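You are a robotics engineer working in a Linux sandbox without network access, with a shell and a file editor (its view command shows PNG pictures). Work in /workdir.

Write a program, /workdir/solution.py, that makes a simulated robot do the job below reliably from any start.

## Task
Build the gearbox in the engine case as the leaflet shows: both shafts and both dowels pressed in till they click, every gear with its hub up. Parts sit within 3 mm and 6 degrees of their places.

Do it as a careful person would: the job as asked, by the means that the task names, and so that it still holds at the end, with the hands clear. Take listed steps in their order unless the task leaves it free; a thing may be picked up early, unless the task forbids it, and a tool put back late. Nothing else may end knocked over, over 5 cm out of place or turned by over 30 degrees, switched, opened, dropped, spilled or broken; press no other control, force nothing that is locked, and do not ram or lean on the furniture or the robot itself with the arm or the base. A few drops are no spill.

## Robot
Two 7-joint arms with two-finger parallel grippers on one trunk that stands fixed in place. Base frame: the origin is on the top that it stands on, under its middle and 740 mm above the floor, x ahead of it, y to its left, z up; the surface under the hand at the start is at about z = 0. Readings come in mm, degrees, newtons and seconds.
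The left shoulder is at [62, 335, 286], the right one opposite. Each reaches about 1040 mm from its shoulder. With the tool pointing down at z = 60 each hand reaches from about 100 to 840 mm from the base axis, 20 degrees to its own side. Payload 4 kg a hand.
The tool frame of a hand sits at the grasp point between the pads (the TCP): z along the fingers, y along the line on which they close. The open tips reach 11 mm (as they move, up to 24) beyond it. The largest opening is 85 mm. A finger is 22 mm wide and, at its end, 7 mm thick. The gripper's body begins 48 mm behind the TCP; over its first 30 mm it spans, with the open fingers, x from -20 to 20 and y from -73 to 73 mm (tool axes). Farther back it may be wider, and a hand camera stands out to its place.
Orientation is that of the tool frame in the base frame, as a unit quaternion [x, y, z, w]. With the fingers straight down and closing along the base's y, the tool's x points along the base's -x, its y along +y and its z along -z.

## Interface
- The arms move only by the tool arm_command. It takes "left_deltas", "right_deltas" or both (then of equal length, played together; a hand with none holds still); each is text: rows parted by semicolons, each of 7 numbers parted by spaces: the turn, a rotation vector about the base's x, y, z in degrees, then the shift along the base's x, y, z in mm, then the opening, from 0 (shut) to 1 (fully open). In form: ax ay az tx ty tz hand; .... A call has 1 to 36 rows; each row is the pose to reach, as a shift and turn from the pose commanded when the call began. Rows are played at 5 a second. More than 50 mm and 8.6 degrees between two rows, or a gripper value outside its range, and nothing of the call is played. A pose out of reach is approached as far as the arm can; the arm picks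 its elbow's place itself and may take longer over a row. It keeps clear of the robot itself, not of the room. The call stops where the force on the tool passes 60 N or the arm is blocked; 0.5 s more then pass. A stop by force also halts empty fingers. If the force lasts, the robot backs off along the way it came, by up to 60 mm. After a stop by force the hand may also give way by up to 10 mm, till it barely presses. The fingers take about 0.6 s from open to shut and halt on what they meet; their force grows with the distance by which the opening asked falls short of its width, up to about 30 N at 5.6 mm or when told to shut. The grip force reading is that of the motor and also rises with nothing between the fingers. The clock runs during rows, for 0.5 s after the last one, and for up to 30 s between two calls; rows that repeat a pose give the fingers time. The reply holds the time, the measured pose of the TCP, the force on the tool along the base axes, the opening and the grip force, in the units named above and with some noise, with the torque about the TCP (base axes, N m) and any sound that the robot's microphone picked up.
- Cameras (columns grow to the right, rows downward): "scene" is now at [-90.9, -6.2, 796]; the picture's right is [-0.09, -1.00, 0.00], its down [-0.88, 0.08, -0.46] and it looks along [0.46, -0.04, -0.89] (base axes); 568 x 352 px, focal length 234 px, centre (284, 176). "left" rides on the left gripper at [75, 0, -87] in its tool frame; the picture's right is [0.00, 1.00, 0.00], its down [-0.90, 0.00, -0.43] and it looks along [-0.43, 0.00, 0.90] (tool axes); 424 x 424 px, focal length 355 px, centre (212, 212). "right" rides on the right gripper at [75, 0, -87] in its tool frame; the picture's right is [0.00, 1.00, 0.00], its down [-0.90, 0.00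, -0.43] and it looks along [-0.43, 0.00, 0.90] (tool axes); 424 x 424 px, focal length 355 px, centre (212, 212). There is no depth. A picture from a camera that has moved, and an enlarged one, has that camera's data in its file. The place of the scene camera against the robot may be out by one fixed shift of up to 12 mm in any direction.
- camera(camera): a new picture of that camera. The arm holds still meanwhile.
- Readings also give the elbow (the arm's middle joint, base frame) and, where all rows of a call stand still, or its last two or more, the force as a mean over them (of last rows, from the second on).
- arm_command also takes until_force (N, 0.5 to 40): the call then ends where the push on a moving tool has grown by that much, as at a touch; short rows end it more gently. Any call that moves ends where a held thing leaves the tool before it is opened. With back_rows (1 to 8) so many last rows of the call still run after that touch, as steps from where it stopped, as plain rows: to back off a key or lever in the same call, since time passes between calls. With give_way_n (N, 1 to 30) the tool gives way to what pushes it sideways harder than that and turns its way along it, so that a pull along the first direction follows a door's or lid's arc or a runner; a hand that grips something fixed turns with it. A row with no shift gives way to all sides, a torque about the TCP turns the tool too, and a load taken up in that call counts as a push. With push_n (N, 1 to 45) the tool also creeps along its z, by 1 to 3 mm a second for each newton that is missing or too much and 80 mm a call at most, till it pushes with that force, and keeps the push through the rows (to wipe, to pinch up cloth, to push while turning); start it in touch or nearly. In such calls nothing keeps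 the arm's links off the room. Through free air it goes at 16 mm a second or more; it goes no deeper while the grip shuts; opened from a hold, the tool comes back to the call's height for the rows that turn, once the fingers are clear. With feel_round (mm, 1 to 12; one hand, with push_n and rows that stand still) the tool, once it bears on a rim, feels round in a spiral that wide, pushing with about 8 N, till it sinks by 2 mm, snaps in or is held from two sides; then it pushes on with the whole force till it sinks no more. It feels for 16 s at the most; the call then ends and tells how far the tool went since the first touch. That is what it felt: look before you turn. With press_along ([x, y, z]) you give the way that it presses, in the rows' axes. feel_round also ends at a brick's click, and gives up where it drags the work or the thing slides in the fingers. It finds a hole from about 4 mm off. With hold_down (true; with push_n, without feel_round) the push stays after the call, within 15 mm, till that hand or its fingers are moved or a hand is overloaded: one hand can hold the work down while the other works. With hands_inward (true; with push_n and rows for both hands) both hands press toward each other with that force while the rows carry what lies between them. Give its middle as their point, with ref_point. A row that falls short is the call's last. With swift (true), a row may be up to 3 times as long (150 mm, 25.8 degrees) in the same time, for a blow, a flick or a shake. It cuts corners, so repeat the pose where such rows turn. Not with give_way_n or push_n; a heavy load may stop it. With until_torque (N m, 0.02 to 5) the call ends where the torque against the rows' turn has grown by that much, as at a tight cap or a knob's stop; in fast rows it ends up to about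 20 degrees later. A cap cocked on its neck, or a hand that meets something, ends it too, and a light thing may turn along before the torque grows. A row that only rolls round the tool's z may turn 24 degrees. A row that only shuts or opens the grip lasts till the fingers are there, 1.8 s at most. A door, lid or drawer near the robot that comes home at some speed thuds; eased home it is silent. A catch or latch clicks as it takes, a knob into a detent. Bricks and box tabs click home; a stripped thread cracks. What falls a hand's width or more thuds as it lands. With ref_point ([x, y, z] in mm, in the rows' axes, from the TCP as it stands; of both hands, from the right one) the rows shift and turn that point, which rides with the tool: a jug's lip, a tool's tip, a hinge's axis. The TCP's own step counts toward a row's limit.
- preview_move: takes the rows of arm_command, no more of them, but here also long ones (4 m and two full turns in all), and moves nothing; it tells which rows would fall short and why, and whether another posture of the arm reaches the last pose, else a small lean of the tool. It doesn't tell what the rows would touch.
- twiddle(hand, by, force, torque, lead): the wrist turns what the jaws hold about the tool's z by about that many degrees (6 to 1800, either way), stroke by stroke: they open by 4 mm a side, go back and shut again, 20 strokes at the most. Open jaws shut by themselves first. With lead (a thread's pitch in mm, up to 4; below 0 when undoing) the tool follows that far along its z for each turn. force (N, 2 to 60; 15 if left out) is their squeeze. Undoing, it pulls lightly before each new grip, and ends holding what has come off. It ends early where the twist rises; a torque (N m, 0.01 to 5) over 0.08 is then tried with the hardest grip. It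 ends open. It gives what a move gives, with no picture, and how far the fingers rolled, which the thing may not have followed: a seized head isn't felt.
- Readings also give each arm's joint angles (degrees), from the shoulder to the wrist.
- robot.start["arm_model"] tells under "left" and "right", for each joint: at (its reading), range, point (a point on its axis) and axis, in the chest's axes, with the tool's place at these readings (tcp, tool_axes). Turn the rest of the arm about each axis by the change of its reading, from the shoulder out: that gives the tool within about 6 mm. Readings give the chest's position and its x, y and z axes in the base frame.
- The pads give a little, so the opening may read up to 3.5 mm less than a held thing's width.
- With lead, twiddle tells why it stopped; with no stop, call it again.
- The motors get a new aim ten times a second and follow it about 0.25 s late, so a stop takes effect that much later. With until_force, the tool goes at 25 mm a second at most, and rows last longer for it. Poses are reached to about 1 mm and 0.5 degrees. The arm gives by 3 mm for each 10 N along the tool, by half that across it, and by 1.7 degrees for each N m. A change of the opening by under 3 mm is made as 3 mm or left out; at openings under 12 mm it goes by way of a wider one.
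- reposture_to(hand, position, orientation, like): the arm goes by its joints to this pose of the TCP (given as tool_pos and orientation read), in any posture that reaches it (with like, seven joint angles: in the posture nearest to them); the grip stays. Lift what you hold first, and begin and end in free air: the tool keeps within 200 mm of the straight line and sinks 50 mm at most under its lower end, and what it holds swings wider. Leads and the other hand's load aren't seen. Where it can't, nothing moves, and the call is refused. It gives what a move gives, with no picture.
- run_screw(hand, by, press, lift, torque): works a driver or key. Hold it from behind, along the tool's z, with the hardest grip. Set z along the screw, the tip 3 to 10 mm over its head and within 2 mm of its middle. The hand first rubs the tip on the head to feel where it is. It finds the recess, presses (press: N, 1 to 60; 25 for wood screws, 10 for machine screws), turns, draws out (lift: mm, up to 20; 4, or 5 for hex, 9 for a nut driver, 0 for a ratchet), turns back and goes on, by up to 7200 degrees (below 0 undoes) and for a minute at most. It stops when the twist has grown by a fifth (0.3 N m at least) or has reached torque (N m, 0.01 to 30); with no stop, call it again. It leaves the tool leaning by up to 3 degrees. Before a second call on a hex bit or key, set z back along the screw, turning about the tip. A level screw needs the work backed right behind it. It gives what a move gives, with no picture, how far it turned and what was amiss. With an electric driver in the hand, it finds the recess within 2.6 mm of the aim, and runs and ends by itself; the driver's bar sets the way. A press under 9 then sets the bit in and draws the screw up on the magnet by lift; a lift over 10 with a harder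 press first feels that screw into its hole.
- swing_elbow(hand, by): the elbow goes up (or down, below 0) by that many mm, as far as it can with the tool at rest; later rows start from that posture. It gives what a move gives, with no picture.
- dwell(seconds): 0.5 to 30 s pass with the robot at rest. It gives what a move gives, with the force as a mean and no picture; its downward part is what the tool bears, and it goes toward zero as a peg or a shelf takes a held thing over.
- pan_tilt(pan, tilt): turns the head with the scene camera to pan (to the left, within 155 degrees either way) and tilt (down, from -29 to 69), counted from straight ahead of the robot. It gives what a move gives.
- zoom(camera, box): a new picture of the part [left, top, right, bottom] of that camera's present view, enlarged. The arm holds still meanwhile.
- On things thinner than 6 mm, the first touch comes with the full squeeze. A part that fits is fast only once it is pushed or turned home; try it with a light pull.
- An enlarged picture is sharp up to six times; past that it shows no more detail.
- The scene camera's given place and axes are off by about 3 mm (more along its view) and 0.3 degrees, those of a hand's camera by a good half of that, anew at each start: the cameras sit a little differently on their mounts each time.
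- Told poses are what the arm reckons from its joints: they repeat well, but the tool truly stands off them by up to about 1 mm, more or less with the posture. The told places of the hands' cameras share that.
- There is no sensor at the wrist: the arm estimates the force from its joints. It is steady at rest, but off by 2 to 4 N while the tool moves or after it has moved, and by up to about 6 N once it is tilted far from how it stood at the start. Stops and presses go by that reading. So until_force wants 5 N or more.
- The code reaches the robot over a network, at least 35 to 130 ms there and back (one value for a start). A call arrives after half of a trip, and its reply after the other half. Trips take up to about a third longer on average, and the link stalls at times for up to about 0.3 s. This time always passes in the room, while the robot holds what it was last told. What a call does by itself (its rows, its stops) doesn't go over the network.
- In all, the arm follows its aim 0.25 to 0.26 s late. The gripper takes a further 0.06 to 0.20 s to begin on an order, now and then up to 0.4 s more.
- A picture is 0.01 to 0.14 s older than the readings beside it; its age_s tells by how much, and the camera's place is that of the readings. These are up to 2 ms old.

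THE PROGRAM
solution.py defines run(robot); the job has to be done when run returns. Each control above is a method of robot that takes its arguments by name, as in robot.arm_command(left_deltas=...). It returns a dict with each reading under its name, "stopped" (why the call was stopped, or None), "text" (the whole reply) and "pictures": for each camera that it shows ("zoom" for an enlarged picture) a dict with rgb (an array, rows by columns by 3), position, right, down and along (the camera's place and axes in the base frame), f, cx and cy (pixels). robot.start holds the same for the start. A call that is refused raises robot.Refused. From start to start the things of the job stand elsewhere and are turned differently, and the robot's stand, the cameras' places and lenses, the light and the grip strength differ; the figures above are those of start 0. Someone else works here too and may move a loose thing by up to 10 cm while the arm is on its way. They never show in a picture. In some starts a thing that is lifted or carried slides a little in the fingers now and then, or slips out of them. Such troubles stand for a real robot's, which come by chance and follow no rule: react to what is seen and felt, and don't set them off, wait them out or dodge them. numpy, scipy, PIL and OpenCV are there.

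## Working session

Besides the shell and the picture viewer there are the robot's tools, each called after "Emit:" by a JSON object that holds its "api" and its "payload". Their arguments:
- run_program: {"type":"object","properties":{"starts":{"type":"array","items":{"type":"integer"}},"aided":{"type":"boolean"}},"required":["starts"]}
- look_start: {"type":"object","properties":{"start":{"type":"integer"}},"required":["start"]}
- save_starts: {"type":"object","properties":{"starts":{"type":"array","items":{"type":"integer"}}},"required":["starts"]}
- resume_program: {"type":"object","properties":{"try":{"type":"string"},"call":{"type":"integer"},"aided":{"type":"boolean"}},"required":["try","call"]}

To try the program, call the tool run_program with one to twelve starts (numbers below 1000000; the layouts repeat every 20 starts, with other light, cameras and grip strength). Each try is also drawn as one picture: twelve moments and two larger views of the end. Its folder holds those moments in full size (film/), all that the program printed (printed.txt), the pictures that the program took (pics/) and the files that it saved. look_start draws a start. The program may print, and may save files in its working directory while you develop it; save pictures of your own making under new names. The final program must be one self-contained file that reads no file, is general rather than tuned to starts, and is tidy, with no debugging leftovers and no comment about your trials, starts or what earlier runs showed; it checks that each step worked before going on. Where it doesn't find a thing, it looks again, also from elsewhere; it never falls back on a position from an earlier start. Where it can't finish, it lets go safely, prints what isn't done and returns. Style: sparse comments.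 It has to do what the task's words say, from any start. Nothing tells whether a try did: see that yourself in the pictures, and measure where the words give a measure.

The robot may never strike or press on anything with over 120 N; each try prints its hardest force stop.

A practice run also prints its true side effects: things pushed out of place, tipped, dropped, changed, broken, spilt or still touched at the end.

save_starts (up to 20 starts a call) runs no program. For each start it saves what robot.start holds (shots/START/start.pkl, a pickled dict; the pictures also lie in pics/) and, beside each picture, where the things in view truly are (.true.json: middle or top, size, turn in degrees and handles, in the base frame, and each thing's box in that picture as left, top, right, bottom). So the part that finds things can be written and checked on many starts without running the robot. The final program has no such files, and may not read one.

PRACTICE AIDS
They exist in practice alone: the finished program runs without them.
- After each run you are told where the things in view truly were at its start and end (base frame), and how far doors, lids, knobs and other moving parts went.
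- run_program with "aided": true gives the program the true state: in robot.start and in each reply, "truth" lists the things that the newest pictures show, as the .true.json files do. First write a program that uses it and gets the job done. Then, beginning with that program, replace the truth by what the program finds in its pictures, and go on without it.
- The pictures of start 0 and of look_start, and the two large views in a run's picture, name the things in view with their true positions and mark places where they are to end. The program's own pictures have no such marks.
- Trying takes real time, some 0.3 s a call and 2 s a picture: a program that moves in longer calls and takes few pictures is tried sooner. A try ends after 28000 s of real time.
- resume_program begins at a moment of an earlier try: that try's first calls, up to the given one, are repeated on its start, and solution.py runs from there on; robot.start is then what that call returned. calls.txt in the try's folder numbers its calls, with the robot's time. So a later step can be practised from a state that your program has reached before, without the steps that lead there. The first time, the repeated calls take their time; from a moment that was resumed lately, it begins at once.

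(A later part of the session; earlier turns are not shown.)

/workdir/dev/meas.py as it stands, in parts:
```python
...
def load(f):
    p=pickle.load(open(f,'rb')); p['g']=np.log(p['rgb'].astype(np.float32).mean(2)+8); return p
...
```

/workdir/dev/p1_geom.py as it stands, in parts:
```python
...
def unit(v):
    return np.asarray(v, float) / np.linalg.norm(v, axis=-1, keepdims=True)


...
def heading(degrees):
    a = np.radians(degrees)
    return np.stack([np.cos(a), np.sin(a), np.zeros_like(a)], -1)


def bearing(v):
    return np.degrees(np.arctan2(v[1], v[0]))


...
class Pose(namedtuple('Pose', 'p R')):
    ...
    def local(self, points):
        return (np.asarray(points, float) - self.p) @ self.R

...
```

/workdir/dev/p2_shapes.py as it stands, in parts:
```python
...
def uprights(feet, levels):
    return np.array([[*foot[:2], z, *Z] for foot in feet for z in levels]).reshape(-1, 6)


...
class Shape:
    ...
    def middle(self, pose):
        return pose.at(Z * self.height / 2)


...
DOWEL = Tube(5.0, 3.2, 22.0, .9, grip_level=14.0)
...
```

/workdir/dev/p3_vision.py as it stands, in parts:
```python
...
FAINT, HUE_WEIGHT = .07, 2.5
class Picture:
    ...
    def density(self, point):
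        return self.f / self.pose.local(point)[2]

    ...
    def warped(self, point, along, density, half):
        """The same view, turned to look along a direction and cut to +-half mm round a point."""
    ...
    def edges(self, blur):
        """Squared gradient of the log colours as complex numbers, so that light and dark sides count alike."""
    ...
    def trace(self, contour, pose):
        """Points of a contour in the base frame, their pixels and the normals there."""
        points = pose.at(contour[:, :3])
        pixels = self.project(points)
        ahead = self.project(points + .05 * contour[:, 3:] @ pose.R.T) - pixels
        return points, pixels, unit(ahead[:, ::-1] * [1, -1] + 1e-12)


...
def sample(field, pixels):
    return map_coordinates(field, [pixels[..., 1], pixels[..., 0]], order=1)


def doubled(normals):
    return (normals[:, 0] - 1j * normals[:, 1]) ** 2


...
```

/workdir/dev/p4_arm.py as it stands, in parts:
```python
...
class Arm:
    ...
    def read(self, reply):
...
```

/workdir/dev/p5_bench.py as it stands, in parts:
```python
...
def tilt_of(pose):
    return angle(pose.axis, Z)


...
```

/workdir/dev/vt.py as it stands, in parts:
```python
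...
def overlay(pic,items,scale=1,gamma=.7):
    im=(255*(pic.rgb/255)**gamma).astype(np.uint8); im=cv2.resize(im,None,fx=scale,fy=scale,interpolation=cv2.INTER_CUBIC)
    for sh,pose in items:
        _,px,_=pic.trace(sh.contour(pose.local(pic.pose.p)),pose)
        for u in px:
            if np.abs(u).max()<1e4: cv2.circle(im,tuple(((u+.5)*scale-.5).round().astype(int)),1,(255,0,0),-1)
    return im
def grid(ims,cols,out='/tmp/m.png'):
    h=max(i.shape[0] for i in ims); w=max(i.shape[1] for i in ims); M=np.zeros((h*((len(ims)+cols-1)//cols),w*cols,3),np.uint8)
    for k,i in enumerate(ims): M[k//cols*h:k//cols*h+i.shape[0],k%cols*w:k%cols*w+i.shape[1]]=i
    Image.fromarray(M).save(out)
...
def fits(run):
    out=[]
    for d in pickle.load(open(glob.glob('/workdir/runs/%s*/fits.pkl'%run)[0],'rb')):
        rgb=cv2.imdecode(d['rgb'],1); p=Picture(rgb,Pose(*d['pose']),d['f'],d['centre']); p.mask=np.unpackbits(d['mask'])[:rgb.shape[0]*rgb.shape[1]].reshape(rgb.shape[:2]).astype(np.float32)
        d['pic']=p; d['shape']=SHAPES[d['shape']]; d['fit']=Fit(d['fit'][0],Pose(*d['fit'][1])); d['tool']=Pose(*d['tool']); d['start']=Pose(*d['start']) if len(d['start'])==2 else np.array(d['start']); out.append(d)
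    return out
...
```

```bash
cd /workdir; cat dev/trace.py dev/drops.py dev/vt.py dev/sub.py; cat lg.sh an.sh slips.sh; cat /tmp/a8.py /tmp/d7.py /tmp/d8.py /tmp/d9.py /tmp/d10.py; ls; nproc
```

```text
# ======================= development tracer =======================
import pickle, time, traceback, os
from PIL import Image
np.set_printoptions(suppress=True, precision=1, linewidth=220)
_LOG = open('log.txt', 'w'); _S = dict(n=0, depth=0, t=0, pic=0, truth=[], troubles=[])
def _log(*a): print('%3d %5.1f' % (_S['n'], _S['t']), ' ' * _S['depth'], *a, file=_LOG, flush=True)
class _Robot:
    def __init__(s, r): s.r = r; s.start = r.start; s.Refused = r.Refused
    def __getattr__(s, name):
        f = getattr(s.r, name)
        def call(**k):
            try: r = f(**k)
            except Exception as e: _log('REFUSED', name, str(e)[:300]); raise
            _S['n'] += 1; _S['t'] = r.get('time_s', _S['t'])
            if r.get('truth') and r.get('pictures'): _S['truth'] = r['truth']
            side = k.get('hand') or ('left' if 'left_deltas' in k else 'right' if 'right_deltas' in k else None)
            extra = [l[:200] for l in r['text'].split('\n') if not l.startswith(('left', 'right', 'chest', 'head pan', 'time_s', 'stops so far', 'picture', 'truth', 'zoom'))]
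            extra = [l.replace('the force on the tool changed by as much as was asked', 'FORCE').split('; the commanded')[0] for l in extra]
            if side:
                opts = {a: b for a, b in k.items() if a not in ('left_deltas', 'right_deltas', 'hand', 'position', 'orientation', 'like')}
                R = Rotation.from_quat(r[side + '_orientation']).as_matrix()
                _log('.', name[:3], side[0], opts or '', np.array(r[side + '_tool_pos']), 'az%.0f t%.1f' % (bearing(R[:, 1]) + 90, angle(R[:, 2], -Z)), 'F', np.array(r[side + '_ft_force']), 'w', r[side + '_width'], extra or '')
            return r
        return call
def _overlay(pic, shape, pose, tag):
    im = (255 * (pic.rgb / 255) ** .7).astype(np.uint8); im[pic.mask < .5, 2] = 140
    _, px, _ = pic.trace(shape.contour(pose.local(pic.pose.p)), pose)
    for u in px:
        if np.abs(u).max() < 1e4: cv2.circle(im, tuple(u.round().astype(int).tolist()), 0 + (im.shape[1] > 600), (255, 0, 0), -1)
    Image.fromarray(im).save('o%03d_%s.jpg' % (_S['n'], tag), quality=88)
def _true(part, seat=False):
    name = 'hollow dowel' if part.shape is DOWEL else part.name
    ts = [t for t in _S['truth'] if t['name'] == name]
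    pose = _JOB.bench.case @ part.seat if seat else _JOB.bench.pose_of(part)
    if not ts or not pose: return ''
    m = part.shape.middle(pose); t = min(ts, key=lambda t: np.linalg.norm(m - t['centre']))
    return 'TRUE %s t%s err %s' % (t['centre'], t.get('tilt'), m - t['centre'])
_PICS = []
def _wrapfit(name):
    f = globals()[name]
    def g(picture, shape, *a, **k):
        outer = not _S['pic']; _S['pic'] += 1
        try: fit = f(picture, shape, *a, **k)
        finally: _S['pic'] -= 1
        if outer and _S.get('in') not in ('survey', 'search', 'clues', None) and not (name == 'refine' and _S['in'] == 'check_hold'):
            m = shape.middle(fit.pose); d = m - (shape.middle(a[0]) if isinstance(a[0], Pose) else a[0])
            _log('~', name, '%.2f' % fit.score, m, 'moved', d, 'tilt %.1f' % tilt_of(fit.pose))
            _overlay(picture, shape, fit.pose, _S['in'])
            _PICS.append(dict(n=_S['n'], where=_S['in'], fn=name, rgb=cv2.imencode('.png', picture.rgb.astype(np.uint8))[1], mask=np.packbits(picture.mask > .5), pose=tuple(picture.pose), f=picture.f, centre=picture.centre,
                              shape=[i for i, s in enumerate(SHAPES) if s is shape][0], start=tuple(a[0]), fit=(fit.score, tuple(fit.pose)), truth=_S['truth'], tool=tuple(_JOB.arm.pose), side=_JOB.arm.side))
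        return fit
    globals()[name] = g
SHAPES = [CASE, MAIN_SHAFT, COUNTERSHAFT, *SILVER, *BLACK, BUSH, DOWEL, BOARD, LEAFLET, PADS]
for _n in ('find', 'polish', 'refine'): _wrapfit(_n)
def _dump():
    t = lambda p: p and tuple(p); b = _JOB.bench
    pickle.dump(dict(board=t(b.board), case=t(b.case), leaflet=t(b.leaflet), parts=[(t(p.pose), p.fitted) for p in b.parts], active=_JOB.arms.index(_JOB.arm), truth=_S['truth'],
        arms=[dict(pose=t(a.pose), aim=t(a.aim), joints=a.joints, width=a.width, opening=a.opening, hold=t(a.hold), load=a.load and b.parts.index(a.load)) for a in _JOB.arms]), open('state%03d.pkl' % _S['n'], 'wb'))
def _wrap(name):
    f = getattr(Job, name)
    def g(self, *a, **k):
        part = a[0] if a and isinstance(a[0], Part) else None
        _log('>', name, part.name if part else ''); _S['depth'] += 1; old = _S.get('in'); _S['in'] = name
        try:
            r = f(self, *a, **k)
            part = part or (self.arm.load if name == 'check_hold' else None)
            if name == 'survey':
                for p in self.bench.loose(): _log('  ', p.name, p.pose and (p.shape.middle(p.pose), round(tilt_of(p.pose))))
                _log('   case', self.bench.case.p, 'scene', self.scene_error, 'lens', [a.lens.pose.p for a in self.arms])
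            if name in ('examine', 'check_hold', 'seen_seated'): _log('=', r, _true(part, name == 'seen_seated'))
            if name == 'approach': _log('= grasp %.1f' % r.cost, r.arm.side, r.pose.p, 'w %.0f open %.0f' % (r.width, r.opening))
            if name == 'plan_release': _log('=', r[0], '%.1f' % r[1].cost, r[1].pose.p, 'open %.0f' % r[1].opening)
            return r
        except Trouble as e:
            if not getattr(e, 'seen', 0): e.seen = 1; _log('TROUBLE', e); _dump(); _S['troubles'].append('%d:%s' % (_S['n'], str(e).replace('the ', '')[:45]))
            if 'cannot be found' in str(e) or len(_S['troubles']) > MAX_TROUBLES or len({t.split(':')[1] for t in _S['troubles'][-3:]} | {len(_S['troubles']) > 2}) == 2 and len(_S['troubles']) > 2 and 'slip' not in _S['troubles'][-1]: raise SystemError('too many troubles')
            raise
        finally: _S['depth'] -= 1; _S['in'] = old
    setattr(Job, name, g)
MAX_TROUBLES = 7
for _n, _f in list(vars(Job).items()):
    if callable(_f) and _n not in ('__init__', 'space', 'over', 'depth', 'use', 'build', 'mosaic', 'let_go', 'persist', 'clicked', 'clues'): _wrap(_n)
_mosaic = Job.mosaic
def _m(self):
    p = _mosaic(self); pickle.dump(dict(rgb=p.rgb.astype(np.uint8), pose=tuple(p.pose), f=p.f, centre=p.centre), open('mosaic%03d.pkl' % _S['n'], 'wb')); return p
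Job.mosaic = _m
_init = Job.__init__
def _i(self, robot):
    global _JOB
    _JOB = self; _init(self, robot)
Job.__init__ = _i
_run = run
def run(robot):
    t0 = time.time()
    try: _run(_Robot(robot))
    except Exception: _log(traceback.format_exc()); print(traceback.format_exc().strip().split('\n')[-1][:100])
    pickle.dump(_PICS, open('fits.pkl', 'wb'))
    print('fitted %d, %d calls, sim %.0f s, real %.0f s' % (sum(p.fitted for p in _JOB.bench.parts), _S['n'], _S['t'], time.time() - t0), _S['troubles'])

# ======================= deliberate drops (development only) =======================
MAX_TROUBLES = 25
_put, _dropped = Job.put, set()
def _dropping(self, part, *a):
    global _RNG
    if '_RNG' not in globals(): _RNG = np.random.default_rng(int(abs(self.arms[0].lens.pose.p.sum()) * 1e4) + SEED)
    chance = DROP_CHANCE[type(part.shape).__name__ if part.shape is not DOWEL else 'Dowel']
    first = part.name not in _dropped
    if first and not (part.shape is DOWEL and _RNG.random() < .3): _dropped.add(part.name)
    if first and _RNG.random() < chance:
        arm, b = self.arm, self.bench; space = self.space()
        for _ in range(60):
            p = b.case.at([_RNG.uniform(-125, 85), _RNG.uniform(-60, 55), 0]) if _RNG.random() < IN_CASE else b.board.at([_RNG.uniform(-330, 330), _RNG.uniform(-140, 140), 0])
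            pitch = _RNG.choice([0, 0, 15, -15]) if _RNG.random() > FLIP else _RNG.choice([60, -60])
            R = tool_axes(_RNG.uniform(0, 360), pitch)
            pose = self.over(Pose(p - R @ part.shape.middle(arm.hold), R), _RNG.uniform(70, 150))
            if space.posture(pose) is not None and space.roomy(pose, 12): break
        else: return _put(self, part, *a)
        self.travel(pose); arm.grip(arm.width + 15); arm.play([arm.aim] * 3)
        part.pose, part.lost_at = None, np.r_[pose.p[:2], 16]
        _log('DROPPED', part.name, b.case.local(pose.p), 'TROUBLE the %s slipped out' % part.name); _S['troubles'].append('%d:drop %s' % (_S['n'], part.name[:14]))
        raise Slipped('dropped')
    return _put(self, part, *a)
Job.put = _dropping
import sys,glob,pickle,time
src=''.join(open('/workdir/dev/'+f).read() for f in sorted(__import__('os').listdir('/workdir/dev')) if f[0]=='p' and f[1].isdigit())
exec(compile(src,'lib','exec'))
from PIL import Image
np.set_printoptions(suppress=True,precision=2,linewidth=200)
NAMES={'largest silver gear':SILVER[0],'large silver gear':SILVER[1],'small silver gear':SILVER[2],'smallest silver gear':SILVER[3],'small black gear':BLACK[0],'middle black gear':BLACK[1],'large black gear':BLACK[2],'bronze bush':BUSH,'hollow dowel':DOWEL,'black main shaft':MAIN_SHAFT,'silver countershaft':COUNTERSHAFT}
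def overlay(pic,items,scale=1,gamma=.7):
    im=(255*(pic.rgb/255)**gamma).astype(np.uint8); im=cv2.resize(im,None,fx=scale,fy=scale,interpolation=cv2.INTER_CUBIC)
    for sh,pose in items:
        _,px,_=pic.trace(sh.contour(pose.local(pic.pose.p)),pose)
        for u in px:
            if np.abs(u).max()<1e4: cv2.circle(im,tuple(((u+.5)*scale-.5).round().astype(int)),1,(255,0,0),-1)
    return im
def grid(ims,cols,out='/tmp/m.png'):
    h=max(i.shape[0] for i in ims); w=max(i.shape[1] for i in ims); M=np.zeros((h*((len(ims)+cols-1)//cols),w*cols,3),np.uint8)
    for k,i in enumerate(ims): M[k//cols*h:k//cols*h+i.shape[0],k%cols*w:k%cols*w+i.shape[1]]=i
    Image.fromarray(M).save(out)
import json
def truth(start,extra=()):
    T=list(extra)
    for f in glob.glob('/workdir/shots/%d/pics/*.true.json'%(start%20)):
        d=json.load(open(f)); T+=d if isinstance(d,list) else d.get('things',[])
    out=[]
    for t in T:
        if not any(o['name']==t['name'] and np.linalg.norm(np.subtract(o['centre'],t['centre']))<5 for o in out): out.append(t)
    return out
def surveys():
    for f in sorted(glob.glob('/workdir/runs/*_start*/survey.pkl')):
        c=pickle.load(open(f,'rb')); n=int(f.split('start')[1].split('/')[0]); yield n,Picture.of(c),truth(n,c.get('truth',()))
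SHAPES = [CASE, MAIN_SHAFT, COUNTERSHAFT, *SILVER, *BLACK, BUSH, DOWEL, BOARD, LEAFLET, PADS]
class Fake:
    def __init__(s,n): s.start=pickle.load(open('/workdir/shots/%d/start.pkl'%n,'rb'))
def fits(run):
    out=[]
    for d in pickle.load(open(glob.glob('/workdir/runs/%s*/fits.pkl'%run)[0],'rb')):
        rgb=cv2.imdecode(d['rgb'],1); p=Picture(rgb,Pose(*d['pose']),d['f'],d['centre']); p.mask=np.unpackbits(d['mask'])[:rgb.shape[0]*rgb.shape[1]].reshape(rgb.shape[:2]).astype(np.float32)
        d['pic']=p; d['shape']=SHAPES[d['shape']]; d['fit']=Fit(d['fit'][0],Pose(*d['fit'][1])); d['tool']=Pose(*d['tool']); d['start']=Pose(*d['start']) if len(d['start'])==2 else np.array(d['start']); out.append(d)
    return out
def state(run,n):
    d=glob.glob('/workdir/runs/%s*'%run)[0]; s=pickle.load(open(d+'/state%03d.pkl'%n,'rb')); P=lambda t: t and Pose(*t)
    job=Job(Fake(int(d.split('start')[1])%20)); b=job.bench; b.board,b.case,b.leaflet=P(s['board']),P(s['case']),P(s['leaflet'])
    for p,(pose,f) in zip(b.parts,s['parts']): p.pose,p.fitted=P(pose),f
    for a,v in zip(job.arms,s['arms']):
        a.pose,a.aim,a.hold,a.joints,a.width,a.opening=P(v['pose']),P(v['aim']),P(v['hold']),v['joints'],v['width'],v['opening']; a.load=None if v['load'] is None else b.parts[v['load']]
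    job.arm=job.arms[s['active']]; job.truth=s['truth']; return job
def mosaic(run,n):
    c=pickle.load(open(glob.glob('/workdir/runs/%s*'%run)[0]+'/mosaic%03d.pkl'%n,'rb')); return Picture(c['rgb'],Pose(*c['pose']),c['f'],c['centre'])
def shots(run,point,lo=0,hi=10**6,hand=True):
    "pictures of a run that show a point"
    d=glob.glob('/workdir/runs/%s*'%run)[0]
    for f in sorted(glob.glob(d+'/pics/*.png')):
        n=int(f.split('/')[-1].split('_')[0])
        if not lo<=n<=hi: continue
        j=json.load(open(f[:-4]+'.json'))
        if hand!=(j['position'][2]<600): continue
        j['rgb']=np.array(Image.open(f).convert('RGB')); j['position']=np.array(j['position']); p=Picture.of(j)
        u=p.project(point)
        if p.pose.local(point)[2]>30 and (u>40).all() and (u<np.array(p.rgb.shape[1::-1])-40).all(): yield n,p
import glob
def sub(old, new, count=1):
    hits=[(f,open(f).read()) for f in sorted(glob.glob('/workdir/dev/p[1-9]_*.py'))+['/workdir/dev/trace.py']]
    hits=[(f,s) for f,s in hits if old in s]
    assert sum(s.count(old) for f,s in hits)==count,(old,[(f,s.count(old)) for f,s in hits])
    for f,s in hits: open(f,'w').write(s.replace(old,new))
def between(a, b, new):
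    hits=[(f,open(f).read()) for f in sorted(glob.glob('/workdir/dev/p[1-9]_*.py'))]
    hits=[(f,s) for f,s in hits if a in s]; assert len(hits)==1 and hits[0][1].count(a)==1,(a,[f for f,s in hits])
    f,s=hits[0]; i=s.index(a); j=s.index(b,i+1) if b else len(s); open(f,'w').write(s[:i]+new+s[j:])
#!/bin/bash
# lg.sh RUNGLOB FROM TO : log lines for calls FROM..TO without the bookkeeping lines
cat /workdir/runs/$1*/log.txt | awk -v a=$2 -v b=$3 '$1+0>=a && $1+0<=b' | grep -v -E "> (travel|plan_release|approach|find_case|check_hold|spot|take|put|park|hover_over|seated|seen_seated)|^ *(File|return|r = f|~|\^|raise|self\.|During|Trace)" | sed -E 's/ +/ /g; s/\(right hand\)|\(left hand\)//; s/until_force/uf/; s/stopped in row/row/' | cut -c1-${4:-200}
#!/bin/bash
# an.sh RUN : large forces, stops and case positions in a log
cat /workdir/runs/$1*/log.txt | python3 -c "
import sys,re
last=None
for l in sys.stdin:
    m=re.search(r'F \[\s*(\S+)\s+(\S+)\s+(\S+?)\s*\]',l); big=m and max(abs(float(v)) for v in m.groups())>9 and 'snap' not in l
    c=re.search(r'~ refine \S+ \[\s*(\S+)\s+(\S+)\s+(\S+?)\s*\] moved \[\s*(\S+)\s+(\S+)',l); mv=c and max(abs(float(c[4])),abs(float(c[5])))>3
    if big or mv or 'TROUBLE' in l or 'stopped' in l and 'FORCE' not in l or 'REFUSED' in l or 'thud' in l or 'feel_round' in l or '> press_home' in l or '> search' in l: print(re.sub(' +',' ',l.rstrip())[:${2:-150}])
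"
#!/bin/bash
# slips.sh RUNGLOB : where parts slipped and landed
python3 - "$1" <<'P'
import glob,re,sys
for f in sorted(glob.glob('/workdir/runs/%s*/log.txt'%sys.argv[1])):
    L=open(f).read().split('\n')
    for i,l in enumerate(L):
        m=re.search(r'TROUBLE the (.*) slipped',l)
        if not m: continue
        prev=[x for x in L[:i] if ' . ' in x and ' F [' in x]
        g=lambda x: re.sub(r'\s+',' ',re.search(r'\. (\w+ \w).*?(\[.*?\] az\S+ t\S+)',x).expand(r'\1 \2'))
        land=next((re.sub(r'\s+',' ',x.split(m[1])[1]) for x in L[i+1:] if re.match(r'\s*\d+\s+\S+\s+'+m[1]+r' (\(|None)',x)),'')
        true=next((re.search(r'TRUE (.*?) err',x)[1] for x in L[i+1:] if 'TRUE' in x),'')
        print(f.split('/')[-2],l.split()[0],m[1],'|',g(prev[-1]),'thud' in prev[-1],'|',land.replace('array',''),true)
P
exec(open('/workdir/dev/vt.py').read())
for n,pic,T in surveys():
    if len(sys.argv)>1 and str(n) not in sys.argv: continue
    t0=time.time(); B=Bench(); b=B.find_board(pic)
    tc=[np.array(t['centre']) for t in T if t['name']=='left engine case'][0]
    off=b.pose.p-[tc[0]+29,tc[1],0]; pic.pose=pic.pose.shifted(-off); B.board=b.pose.shifted(-off)
    B.case=B.find_case(pic).pose; B.leaflet=B.find_leaflet(pic).pose
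    B.scan(pic,B.board.p,(480,240),B.parts); s=''
    for p in B.parts:
        tr=[t for t in T if t['name']==(p.name if p.shape is not DOWEL else 'hollow dowel')]
        if p.pose is None: s+=' MISS:'+p.name; continue
        m=p.shape.middle(p.pose)
        if not tr: s+=' ?'; continue
        t=min(tr,key=lambda t:np.linalg.norm(m-t['centre'])); d=np.linalg.norm(m-t['centre']); dt=abs(tilt_of(p.pose)-t['tilt']); dt=min(dt,abs(180-tilt_of(p.pose)-t['tilt'])) if p.shape.two_way else dt
        s+=' %.0f'%d+('(t%.0f)'%dt if dt>6 else '')
    print(n,'%.0fs'%(time.time()-t0),s)
    if len(sys.argv)>1: Image.fromarray(overlay(pic,[(p.shape,p.pose) for p in B.parts if p.pose is not None],1,1)).save('/tmp/m.png')
exec(open('/workdir/dev/vt.py').read())
import collections
rows=collections.defaultdict(list)
for d in sorted(glob.glob('/workdir/runs/02[1-4]_start*')):
    try: raw=pickle.load(open(d+'/fits.pkl','rb'))
    except Exception as e: continue
    by=collections.defaultdict(list)
    for r in raw:
        if r['where'] in('check_hold','take','spot','seen_seated'): by[r['n'],r['where'],r['shape']].append(r['fit'][0])
    for (n,w,s),v in by.items():
        sh=SHAPES[s]; k='black' if sh in BLACK else 'silver' if sh in SILVER else 'main' if sh is MAIN_SHAFT else 'counter' if sh is COUNTERSHAFT else 'bush' if sh is BUSH else 'dowel'
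        rows[w,k].append((round(max(v),2),d[-11:].replace('_start','/'),n))
for k in sorted(rows):
    a=sorted(rows[k]); print(k,len(a),'med',a[len(a)//2][0],' '.join('%.2f(%s:%d)'%x for x in a[:4]))
exec(open('/workdir/dev/vt.py').read())
ims=[]
for a in sys.argv[1:]:
    run,lo,hi=a.split(':'); by={}
    for d in fits(run):
        if int(lo)<=d['n']<=int(hi) and d['shape'] is not CASE:
            by.setdefault(d['n'],[]).append(d)
    for n,ds in by.items():
        d=ds[-1] if ds[-1]['fn']=='refine' else max(ds,key=lambda d:d['fit'].score)
        sh=d['shape']; c=sh.middle(d['fit'].pose); p=d['pic']; h=max(sh.radius,sh.height/2)+14
        v=p.warped(c,unit(c-p.pose.p),140/h,h); im=overlay(v,[]); o=overlay(v,[(sh,d['fit'].pose)]); im=(im*.45+o*.55).astype(np.uint8)[:281,:281]; im[v.mask[:281,:281]<.5,2]=160
        cv2.putText(im,'%s:%d %s %.2f t%.0f'%(run[-2:],n,d['where'][:5],d['fit'].score,tilt_of(d['fit'].pose)),(3,14),0,.5,(255,255,0),1); cv2.putText(im,str(c.round()),(3,275),0,.5,(255,255,0),1); ims.append(im)
grid(ims,min(6,len(ims)))
exec(open('/workdir/dev/vt.py').read())
inv={id(v):k for k,v in NAMES.items()}
ims=[]; t0=time.time(); k=0
for run in sys.argv[1:]:
    seen=set()
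    for d in fits(run):
        sh=d['shape']
        if d['where'] not in('examine','spot') or d['fn']!='find' or d['n'] in seen or not isinstance(sh,Gear): continue
        ts=[t for t in d['truth'] if t['name']==inv[id(sh)]]
        if not ts or np.linalg.norm(ts[0]['centre']-d['start'])>25 or not 7<ts[0]['tilt']<172: continue
        seen.add(d['n']); t=ts[0]; p=d['pic']
        if p.density(d['start'])<2.2: continue
        f=max((find(p,sh,d['start']+o*unit(d['start']-p.pose.p),14,[4,4,3,5,5,5]) for o in (0,-10,10)),key=score_of); c=sh.middle(f.pose); k+=1
        e=c-t['centre']; print(run,d['n'],'%.2f (%.2f)'%(f.score,d['fit'].score),e.round(1),'t%.0f/%.0f'%(tilt_of(f.pose),t['tilt']),'open %.2f'%unit(f.pose.local(p.pose.p))[2])
        h=sh.radius+14; v=p.warped(c,unit(c-p.pose.p),140/h,h); im=(overlay(v,[])*.45+overlay(v,[(sh,f.pose)])*.55).astype(np.uint8)[:281,:281]
        cv2.putText(im,'%s:%d %.2f t%.0f/%.0f'%(run[-2:],d['n'],f.score,tilt_of(f.pose),t['tilt']),(3,14),0,.5,(255,255,0),1); ims.append(im)
print((time.time()-t0)/k/3); grid(ims[:24],6)
exec(open('/workdir/dev/vt.py').read())
import collections
ims=[]
for a in sys.argv[1:]:
    run,n,pi=a.split(':'); job=state(run,int(n)); b=job.bench; part=b.parts[int(pi)]; sh=part.shape
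    print(run,part.name,b.case.local(sh.middle(part.pose)),'axis',b.case.R.T@part.pose.axis,[ (t['centre'],t['tilt']) for t in job.truth if t['name']==part.name])
    sp=Space(b,job.arm,[part])
    for purpose in PURPOSES:
        best=[]
        for pose,w,c in grips(sh,part.pose,purpose):
            best.append((min(sp.gap(pose,w,1),sp.gap(pose,w+4,1)),sp.gap(pose.shifted(-20*pose.axis),w+4,1),w,c,angle(pose.axis,-Z),sp.posture(pose) is not None))
        best.sort(reverse=True); print(purpose,len(best),[np.round(x,1).tolist() for x in best[:3]])
    t=time.time(); g=best_grasp([Space(b,a,[part]) for a in job.arms],part,job.arm); print('->',g and (round(g.cost,1),g.arm.side,g.width,g.opening,round(angle(g.pose.axis,-Z))),'%.1fs'%(time.time()-t))
    c=sh.middle(part.pose); S=[p for m,p in shots(run,c,int(n)-3,int(n))]
    if S: v=S[-1].warped(c,unit(c-S[-1].pose.p),4,50); ims.append(overlay(v,[(sh,part.pose)]))
grid(ims,4)
__pycache__
an.sh
dev
layouts.txt
lg.sh
mk.sh
pics
runs
shots
slips.sh
solution.py
start0
2
```

```bash
cd /workdir; cat > /tmp/e1.py <<'E'
exec(open('/workdir/dev/vt.py').read())
out=[]
for d0 in sorted(glob.glob('/workdir/runs/02[1-5]_start*')):
    run=d0.split('/')[-1]
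    try: F=fits(run)
    except Exception as e: print(run,e); continue
    by={}
    for d in F:
        if d['shape'] is DOWEL and d['fn']=='find' and d['where'] in('examine','spot'):
            if d['n'] not in by or d['fit'].score>by[d['n']]['fit'].score: by[d['n']]=d
    for n,d in by.items():
        c=DOWEL.middle(d['fit'].pose); ts=[t for t in d['truth'] if t['name']=='hollow dowel']
        s=unit(c-d['pic'].pose.p)
        e=min([np.linalg.norm(np.cross(t['centre']-c,s)) for t in ts]+[99])
        out.append((run,n,e<3,d['fit'].score,tuple(d['fit'].pose),d['pic'].rgb.astype(np.uint8),d['pic'].mask>.5,tuple(d['pic'].pose),d['pic'].f,d['pic'].centre))
pickle.dump(out,open('/tmp/dowels.pkl','wb'))
T=sorted([o for o in out if o[2]],key=lambda o:o[3]); N=sorted([o for o in out if not o[2]],key=lambda o:-o[3])
print(len(T),[round(o[3],2) for o in T]); print(len(N),[round(o[3],2) for o in N][:60])
ims=[]
for o in T[:16]+N[:24]:
    p=Picture(o[5],Pose(*o[7]),o[8],o[9]); pose=Pose(*o[4]); c=DOWEL.middle(pose); v=p.warped(c,unit(c-p.pose.p),4.5,21); im=(overlay(v,[])*.7+overlay(v,[(DOWEL,pose)])*.3).astype(np.uint8)[:190,:190].copy()
    cv2.putText(im,'%s:%d %d %.2f t%.0f'%(o[0][-2:],o[1],o[2],o[3],tilt_of(pose)),(3,14),0,.45,(255,255,0),1); ims.append(im)
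grid(ims,8)
E
python3 /tmp/e1.py
```

```text
125 [np.float64(0.57), np.float64(0.63), np.float64(0.69), np.float64(0.7), np.float64(0.71), np.float64(0.72), np.float64(0.74), np.float64(0.74), np.float64(0.76), np.float64(0.76), np.float64(0.76), np.float64(0.76), np.float64(0.77), np.float64(0.77), np.float64(0.77), np.float64(0.78), np.float64(0.78), np.float64(0.78), np.float64(0.78), np.float64(0.79), np.float64(0.79), np.float64(0.79), np.float64(0.79), np.float64(0.79), np.float64(0.79), np.float64(0.79), np.float64(0.79), np.float64(0.79), np.float64(0.79), np.float64(0.79), np.float64(0.79), np.float64(0.79), np.float64(0.8), np.float64(0.8), np.float64(0.8), np.float64(0.81), np.float64(0.81), np.float64(0.81), np.float64(0.81), np.float64(0.81), np.float64(0.81), np.float64(0.81), np.float64(0.81), np.float64(0.81), np.float64(0.82), np.float64(0.82), np.float64(0.82), np.float64(0.82), np.float64(0.82), np.float64(0.82), np.float64(0.82), np.float64(0.82), np.float64(0.82), np.float64(0.83), np.float64(0.83), np.float64(0.83), np.float64(0.83), np.float64(0.83), np.float64(0.83), np.float64(0.83), np.float64(0.83), np.float64(0.83), np.float64(0.83), np.float64(0.83), np.float64(0.83), np.float64(0.83), np.float64(0.83), np.float64(0.83), np.float64(0.84), np.float64(0.84), np.float64(0.84), np.float64(0.84), np.float64(0.84), np.float64(0.84), np.float64(0.85), np.float64(0.85), np.float64(0.85), np.float64(0.85), np.float64(0.85), np.float64(0.85), np.float64(0.85), np.float64(0.85), np.float64(0.85), np.float64(0.86), np.float64(0.86), np.float64(0.86), np.float64(0.87), np.float64(0.87), np.float64(0.87), np.float64(0.88), np.float64(0.88), np.float64(0.89), np.float64(0.89), np.float64(0.89), np.float64(0.89), np.float64(0.89), np.float64(0.89), np.float64(0.9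), np.float64(0.9), np.float64(0.9), np.float64(0.9), np.float64(0.91), np.float64(0.91), np.float64(0.91), np.float64(0.91), np.float64(0.91), np.float64(0.92), np.float64(0.92), np.float64(0.93), np.float64(0.93), np.float64(0.93), np.float64(0.94), np.float64(0.94), np.float64(0.94), np.float64(0.94), np.float64(0.95), np.float64(0.95), np.float64(0.95), np.float64(0.95), np.float64(0.95), np.float64(0.96), np.float64(0.96), np.float64(0.97), np.float64(0.97), np.float64(0.97)]
32 [np.float64(0.93), np.float64(0.69), np.float64(0.67), np.float64(0.66), np.float64(0.65), np.float64(0.62), np.float64(0.6), np.float64(0.6), np.float64(0.6), np.float64(0.6), np.float64(0.58), np.float64(0.58), np.float64(0.58), np.float64(0.57), np.float64(0.56), np.float64(0.55), np.float64(0.52), np.float64(0.51), np.float64(0.51), np.float64(0.51), np.float64(0.51), np.float64(0.51), np.float64(0.48), np.float64(0.46), np.float64(0.44), np.float64(0.44), np.float64(0.41), np.float64(0.41), np.float64(0.38), np.float64(0.33), np.float64(0.31), np.float64(0.3)]
```

View /tmp/m.png

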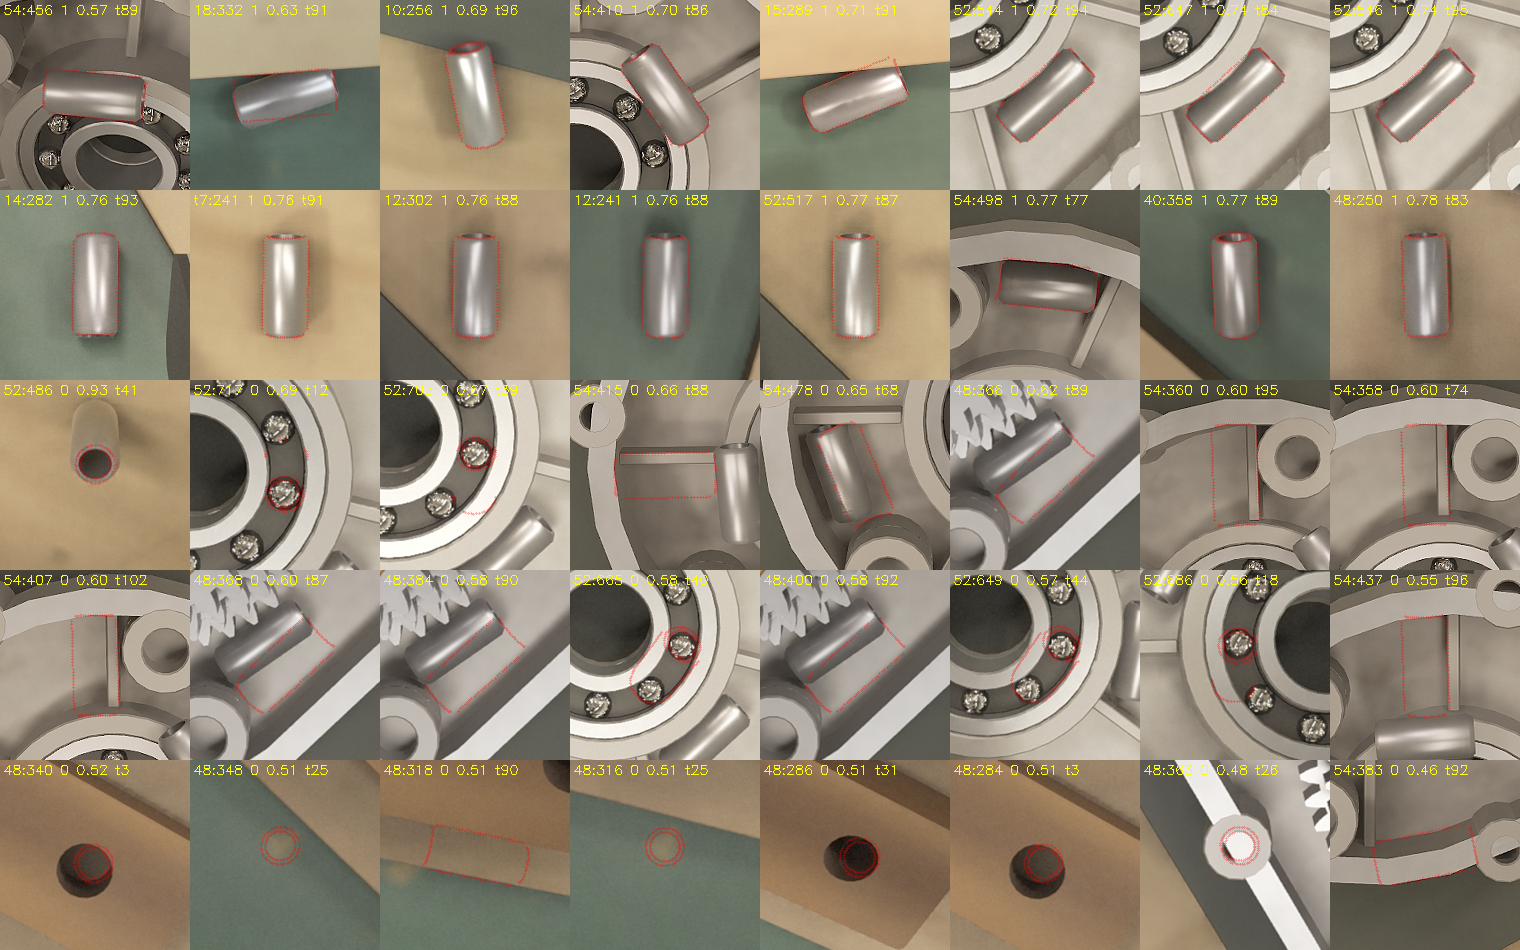

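```bash
cd /workdir; cat > /tmp/e2.py <<'E'
exec(open('/workdir/dev/vt.py').read())
D=pickle.load(open('/tmp/dowels.pkl','rb'))
def streak(p,pose,blur):
    eye=pose.local(p.pose.p)
    rows=uprights(5*heading(bearing(eye)+np.arange(-50,51,10)),np.linspace(3,19,9))
    _,px,nm=p.trace(rows,pose); e=sample(p.edges(blur*p.density(pose.p)),px)
    return ((e*doubled(nm)).real/(np.abs(e)+FAINT**2)).mean()
R=[]
for o in D:
    p=Picture(o[5],Pose(*o[7]),o[8],o[9]); pose=Pose(*o[4]); eye=pose.local(p.pose.p); st=abs(unit(eye-11*Z)[2])
    R.append((o[2],st,o[3],*[streak(p,pose,b) for b in (.2,.4,.7)],o[0][-2:],o[1]))
for t in (1,0):
    print(t)
    S=sorted([r for r in R if r[0]==t and r[1]<.8],key=lambda r:r[4]*(1 if t else -1))
    print(len(S),'; '.join('%.2f s%.2f [%.2f %.2f %.2f]'%r[1:6] for r in S[:18]))
    S=sorted([r for r in R if r[0]==t and r[1]>=.8],key=lambda r:r[2]*(1 if t else -1))
    print('steep',len(S),'; '.join('%.2f s%.2f [%.2f]'%(r[1],r[2],r[4]) for r in S[:18]))
E
python3 /tmp/e2.py
```

```text
1
84 0.45 s0.89 [0.07 0.15 0.30]; 0.24 s0.83 [0.48 0.55 0.56]; 0.30 s0.79 [0.50 0.58 0.65]; 0.18 s0.82 [0.52 0.60 0.68]; 0.18 s0.78 [0.51 0.60 0.67]; 0.03 s0.63 [0.53 0.60 0.67]; 0.12 s0.71 [0.56 0.64 0.71]; 0.02 s0.91 [0.55 0.64 0.69]; 0.44 s0.91 [0.54 0.64 0.73]; 0.19 s0.79 [0.56 0.65 0.70]; 0.03 s0.79 [0.56 0.66 0.71]; 0.15 s0.84 [0.52 0.66 0.82]; 0.20 s0.83 [0.56 0.66 0.75]; 0.29 s0.69 [0.56 0.66 0.76]; 0.01 s0.94 [0.54 0.67 0.74]; 0.18 s0.81 [0.55 0.67 0.81]; 0.11 s0.70 [0.61 0.68 0.66]; 0.24 s0.77 [0.56 0.68 0.72]
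steep 41 0.83 s0.79 [0.42]; 0.89 s0.81 [0.03]; 0.88 s0.82 [0.02]; 0.89 s0.83 [0.05]; 0.89 s0.83 [0.13]; 0.89 s0.83 [0.10]; 0.89 s0.84 [-0.00]; 0.89 s0.84 [0.13]; 0.88 s0.85 [0.04]; 0.89 s0.85 [0.12]; 0.89 s0.86 [0.04]; 0.90 s0.87 [0.06]; 0.90 s0.87 [0.02]; 0.90 s0.88 [0.04]; 0.89 s0.89 [0.15]; 0.90 s0.89 [0.20]; 0.89 s0.89 [0.09]; 0.90 s0.89 [0.02]
0
18 0.20 s0.65 [0.37 0.47 0.58]; 0.19 s0.62 [0.26 0.37 0.51]; 0.19 s0.60 [0.23 0.35 0.47]; 0.14 s0.58 [0.22 0.33 0.46]; 0.11 s0.58 [0.22 0.33 0.46]; 0.07 s0.60 [0.12 0.23 0.33]; 0.00 s0.60 [0.13 0.23 0.32]; 0.50 s0.33 [0.22 0.22 0.28]; 0.04 s0.46 [0.10 0.22 0.49]; 0.21 s0.51 [0.04 0.21 0.45]; 0.05 s0.60 [0.17 0.20 0.30]; 0.10 s0.55 [0.16 0.20 0.22]; 0.66 s0.38 [0.18 0.18 0.22]; 0.09 s0.31 [0.06 0.14 0.29]; 0.05 s0.44 [0.05 0.13 0.32]; 0.13 s0.30 [0.08 0.10 0.29]; 0.03 s0.66 [0.03 0.05 -0.01]; 0.04 s0.41 [-0.09 -0.12 -0.21]
steep 14 0.98 s0.93 [-0.02]; 0.93 s0.69 [0.33]; 0.90 s0.67 [0.19]; 0.85 s0.58 [0.15]; 0.86 s0.57 [0.24]; 0.92 s0.56 [0.20]; 0.99 s0.52 [-0.08]; 0.98 s0.51 [0.07]; 0.99 s0.51 [-0.02]; 1.00 s0.51 [0.37]; 0.99 s0.51 [-0.06]; 0.98 s0.48 [-0.46]; 0.94 s0.44 [-0.38]; 0.95 s0.41 [-0.39]
```

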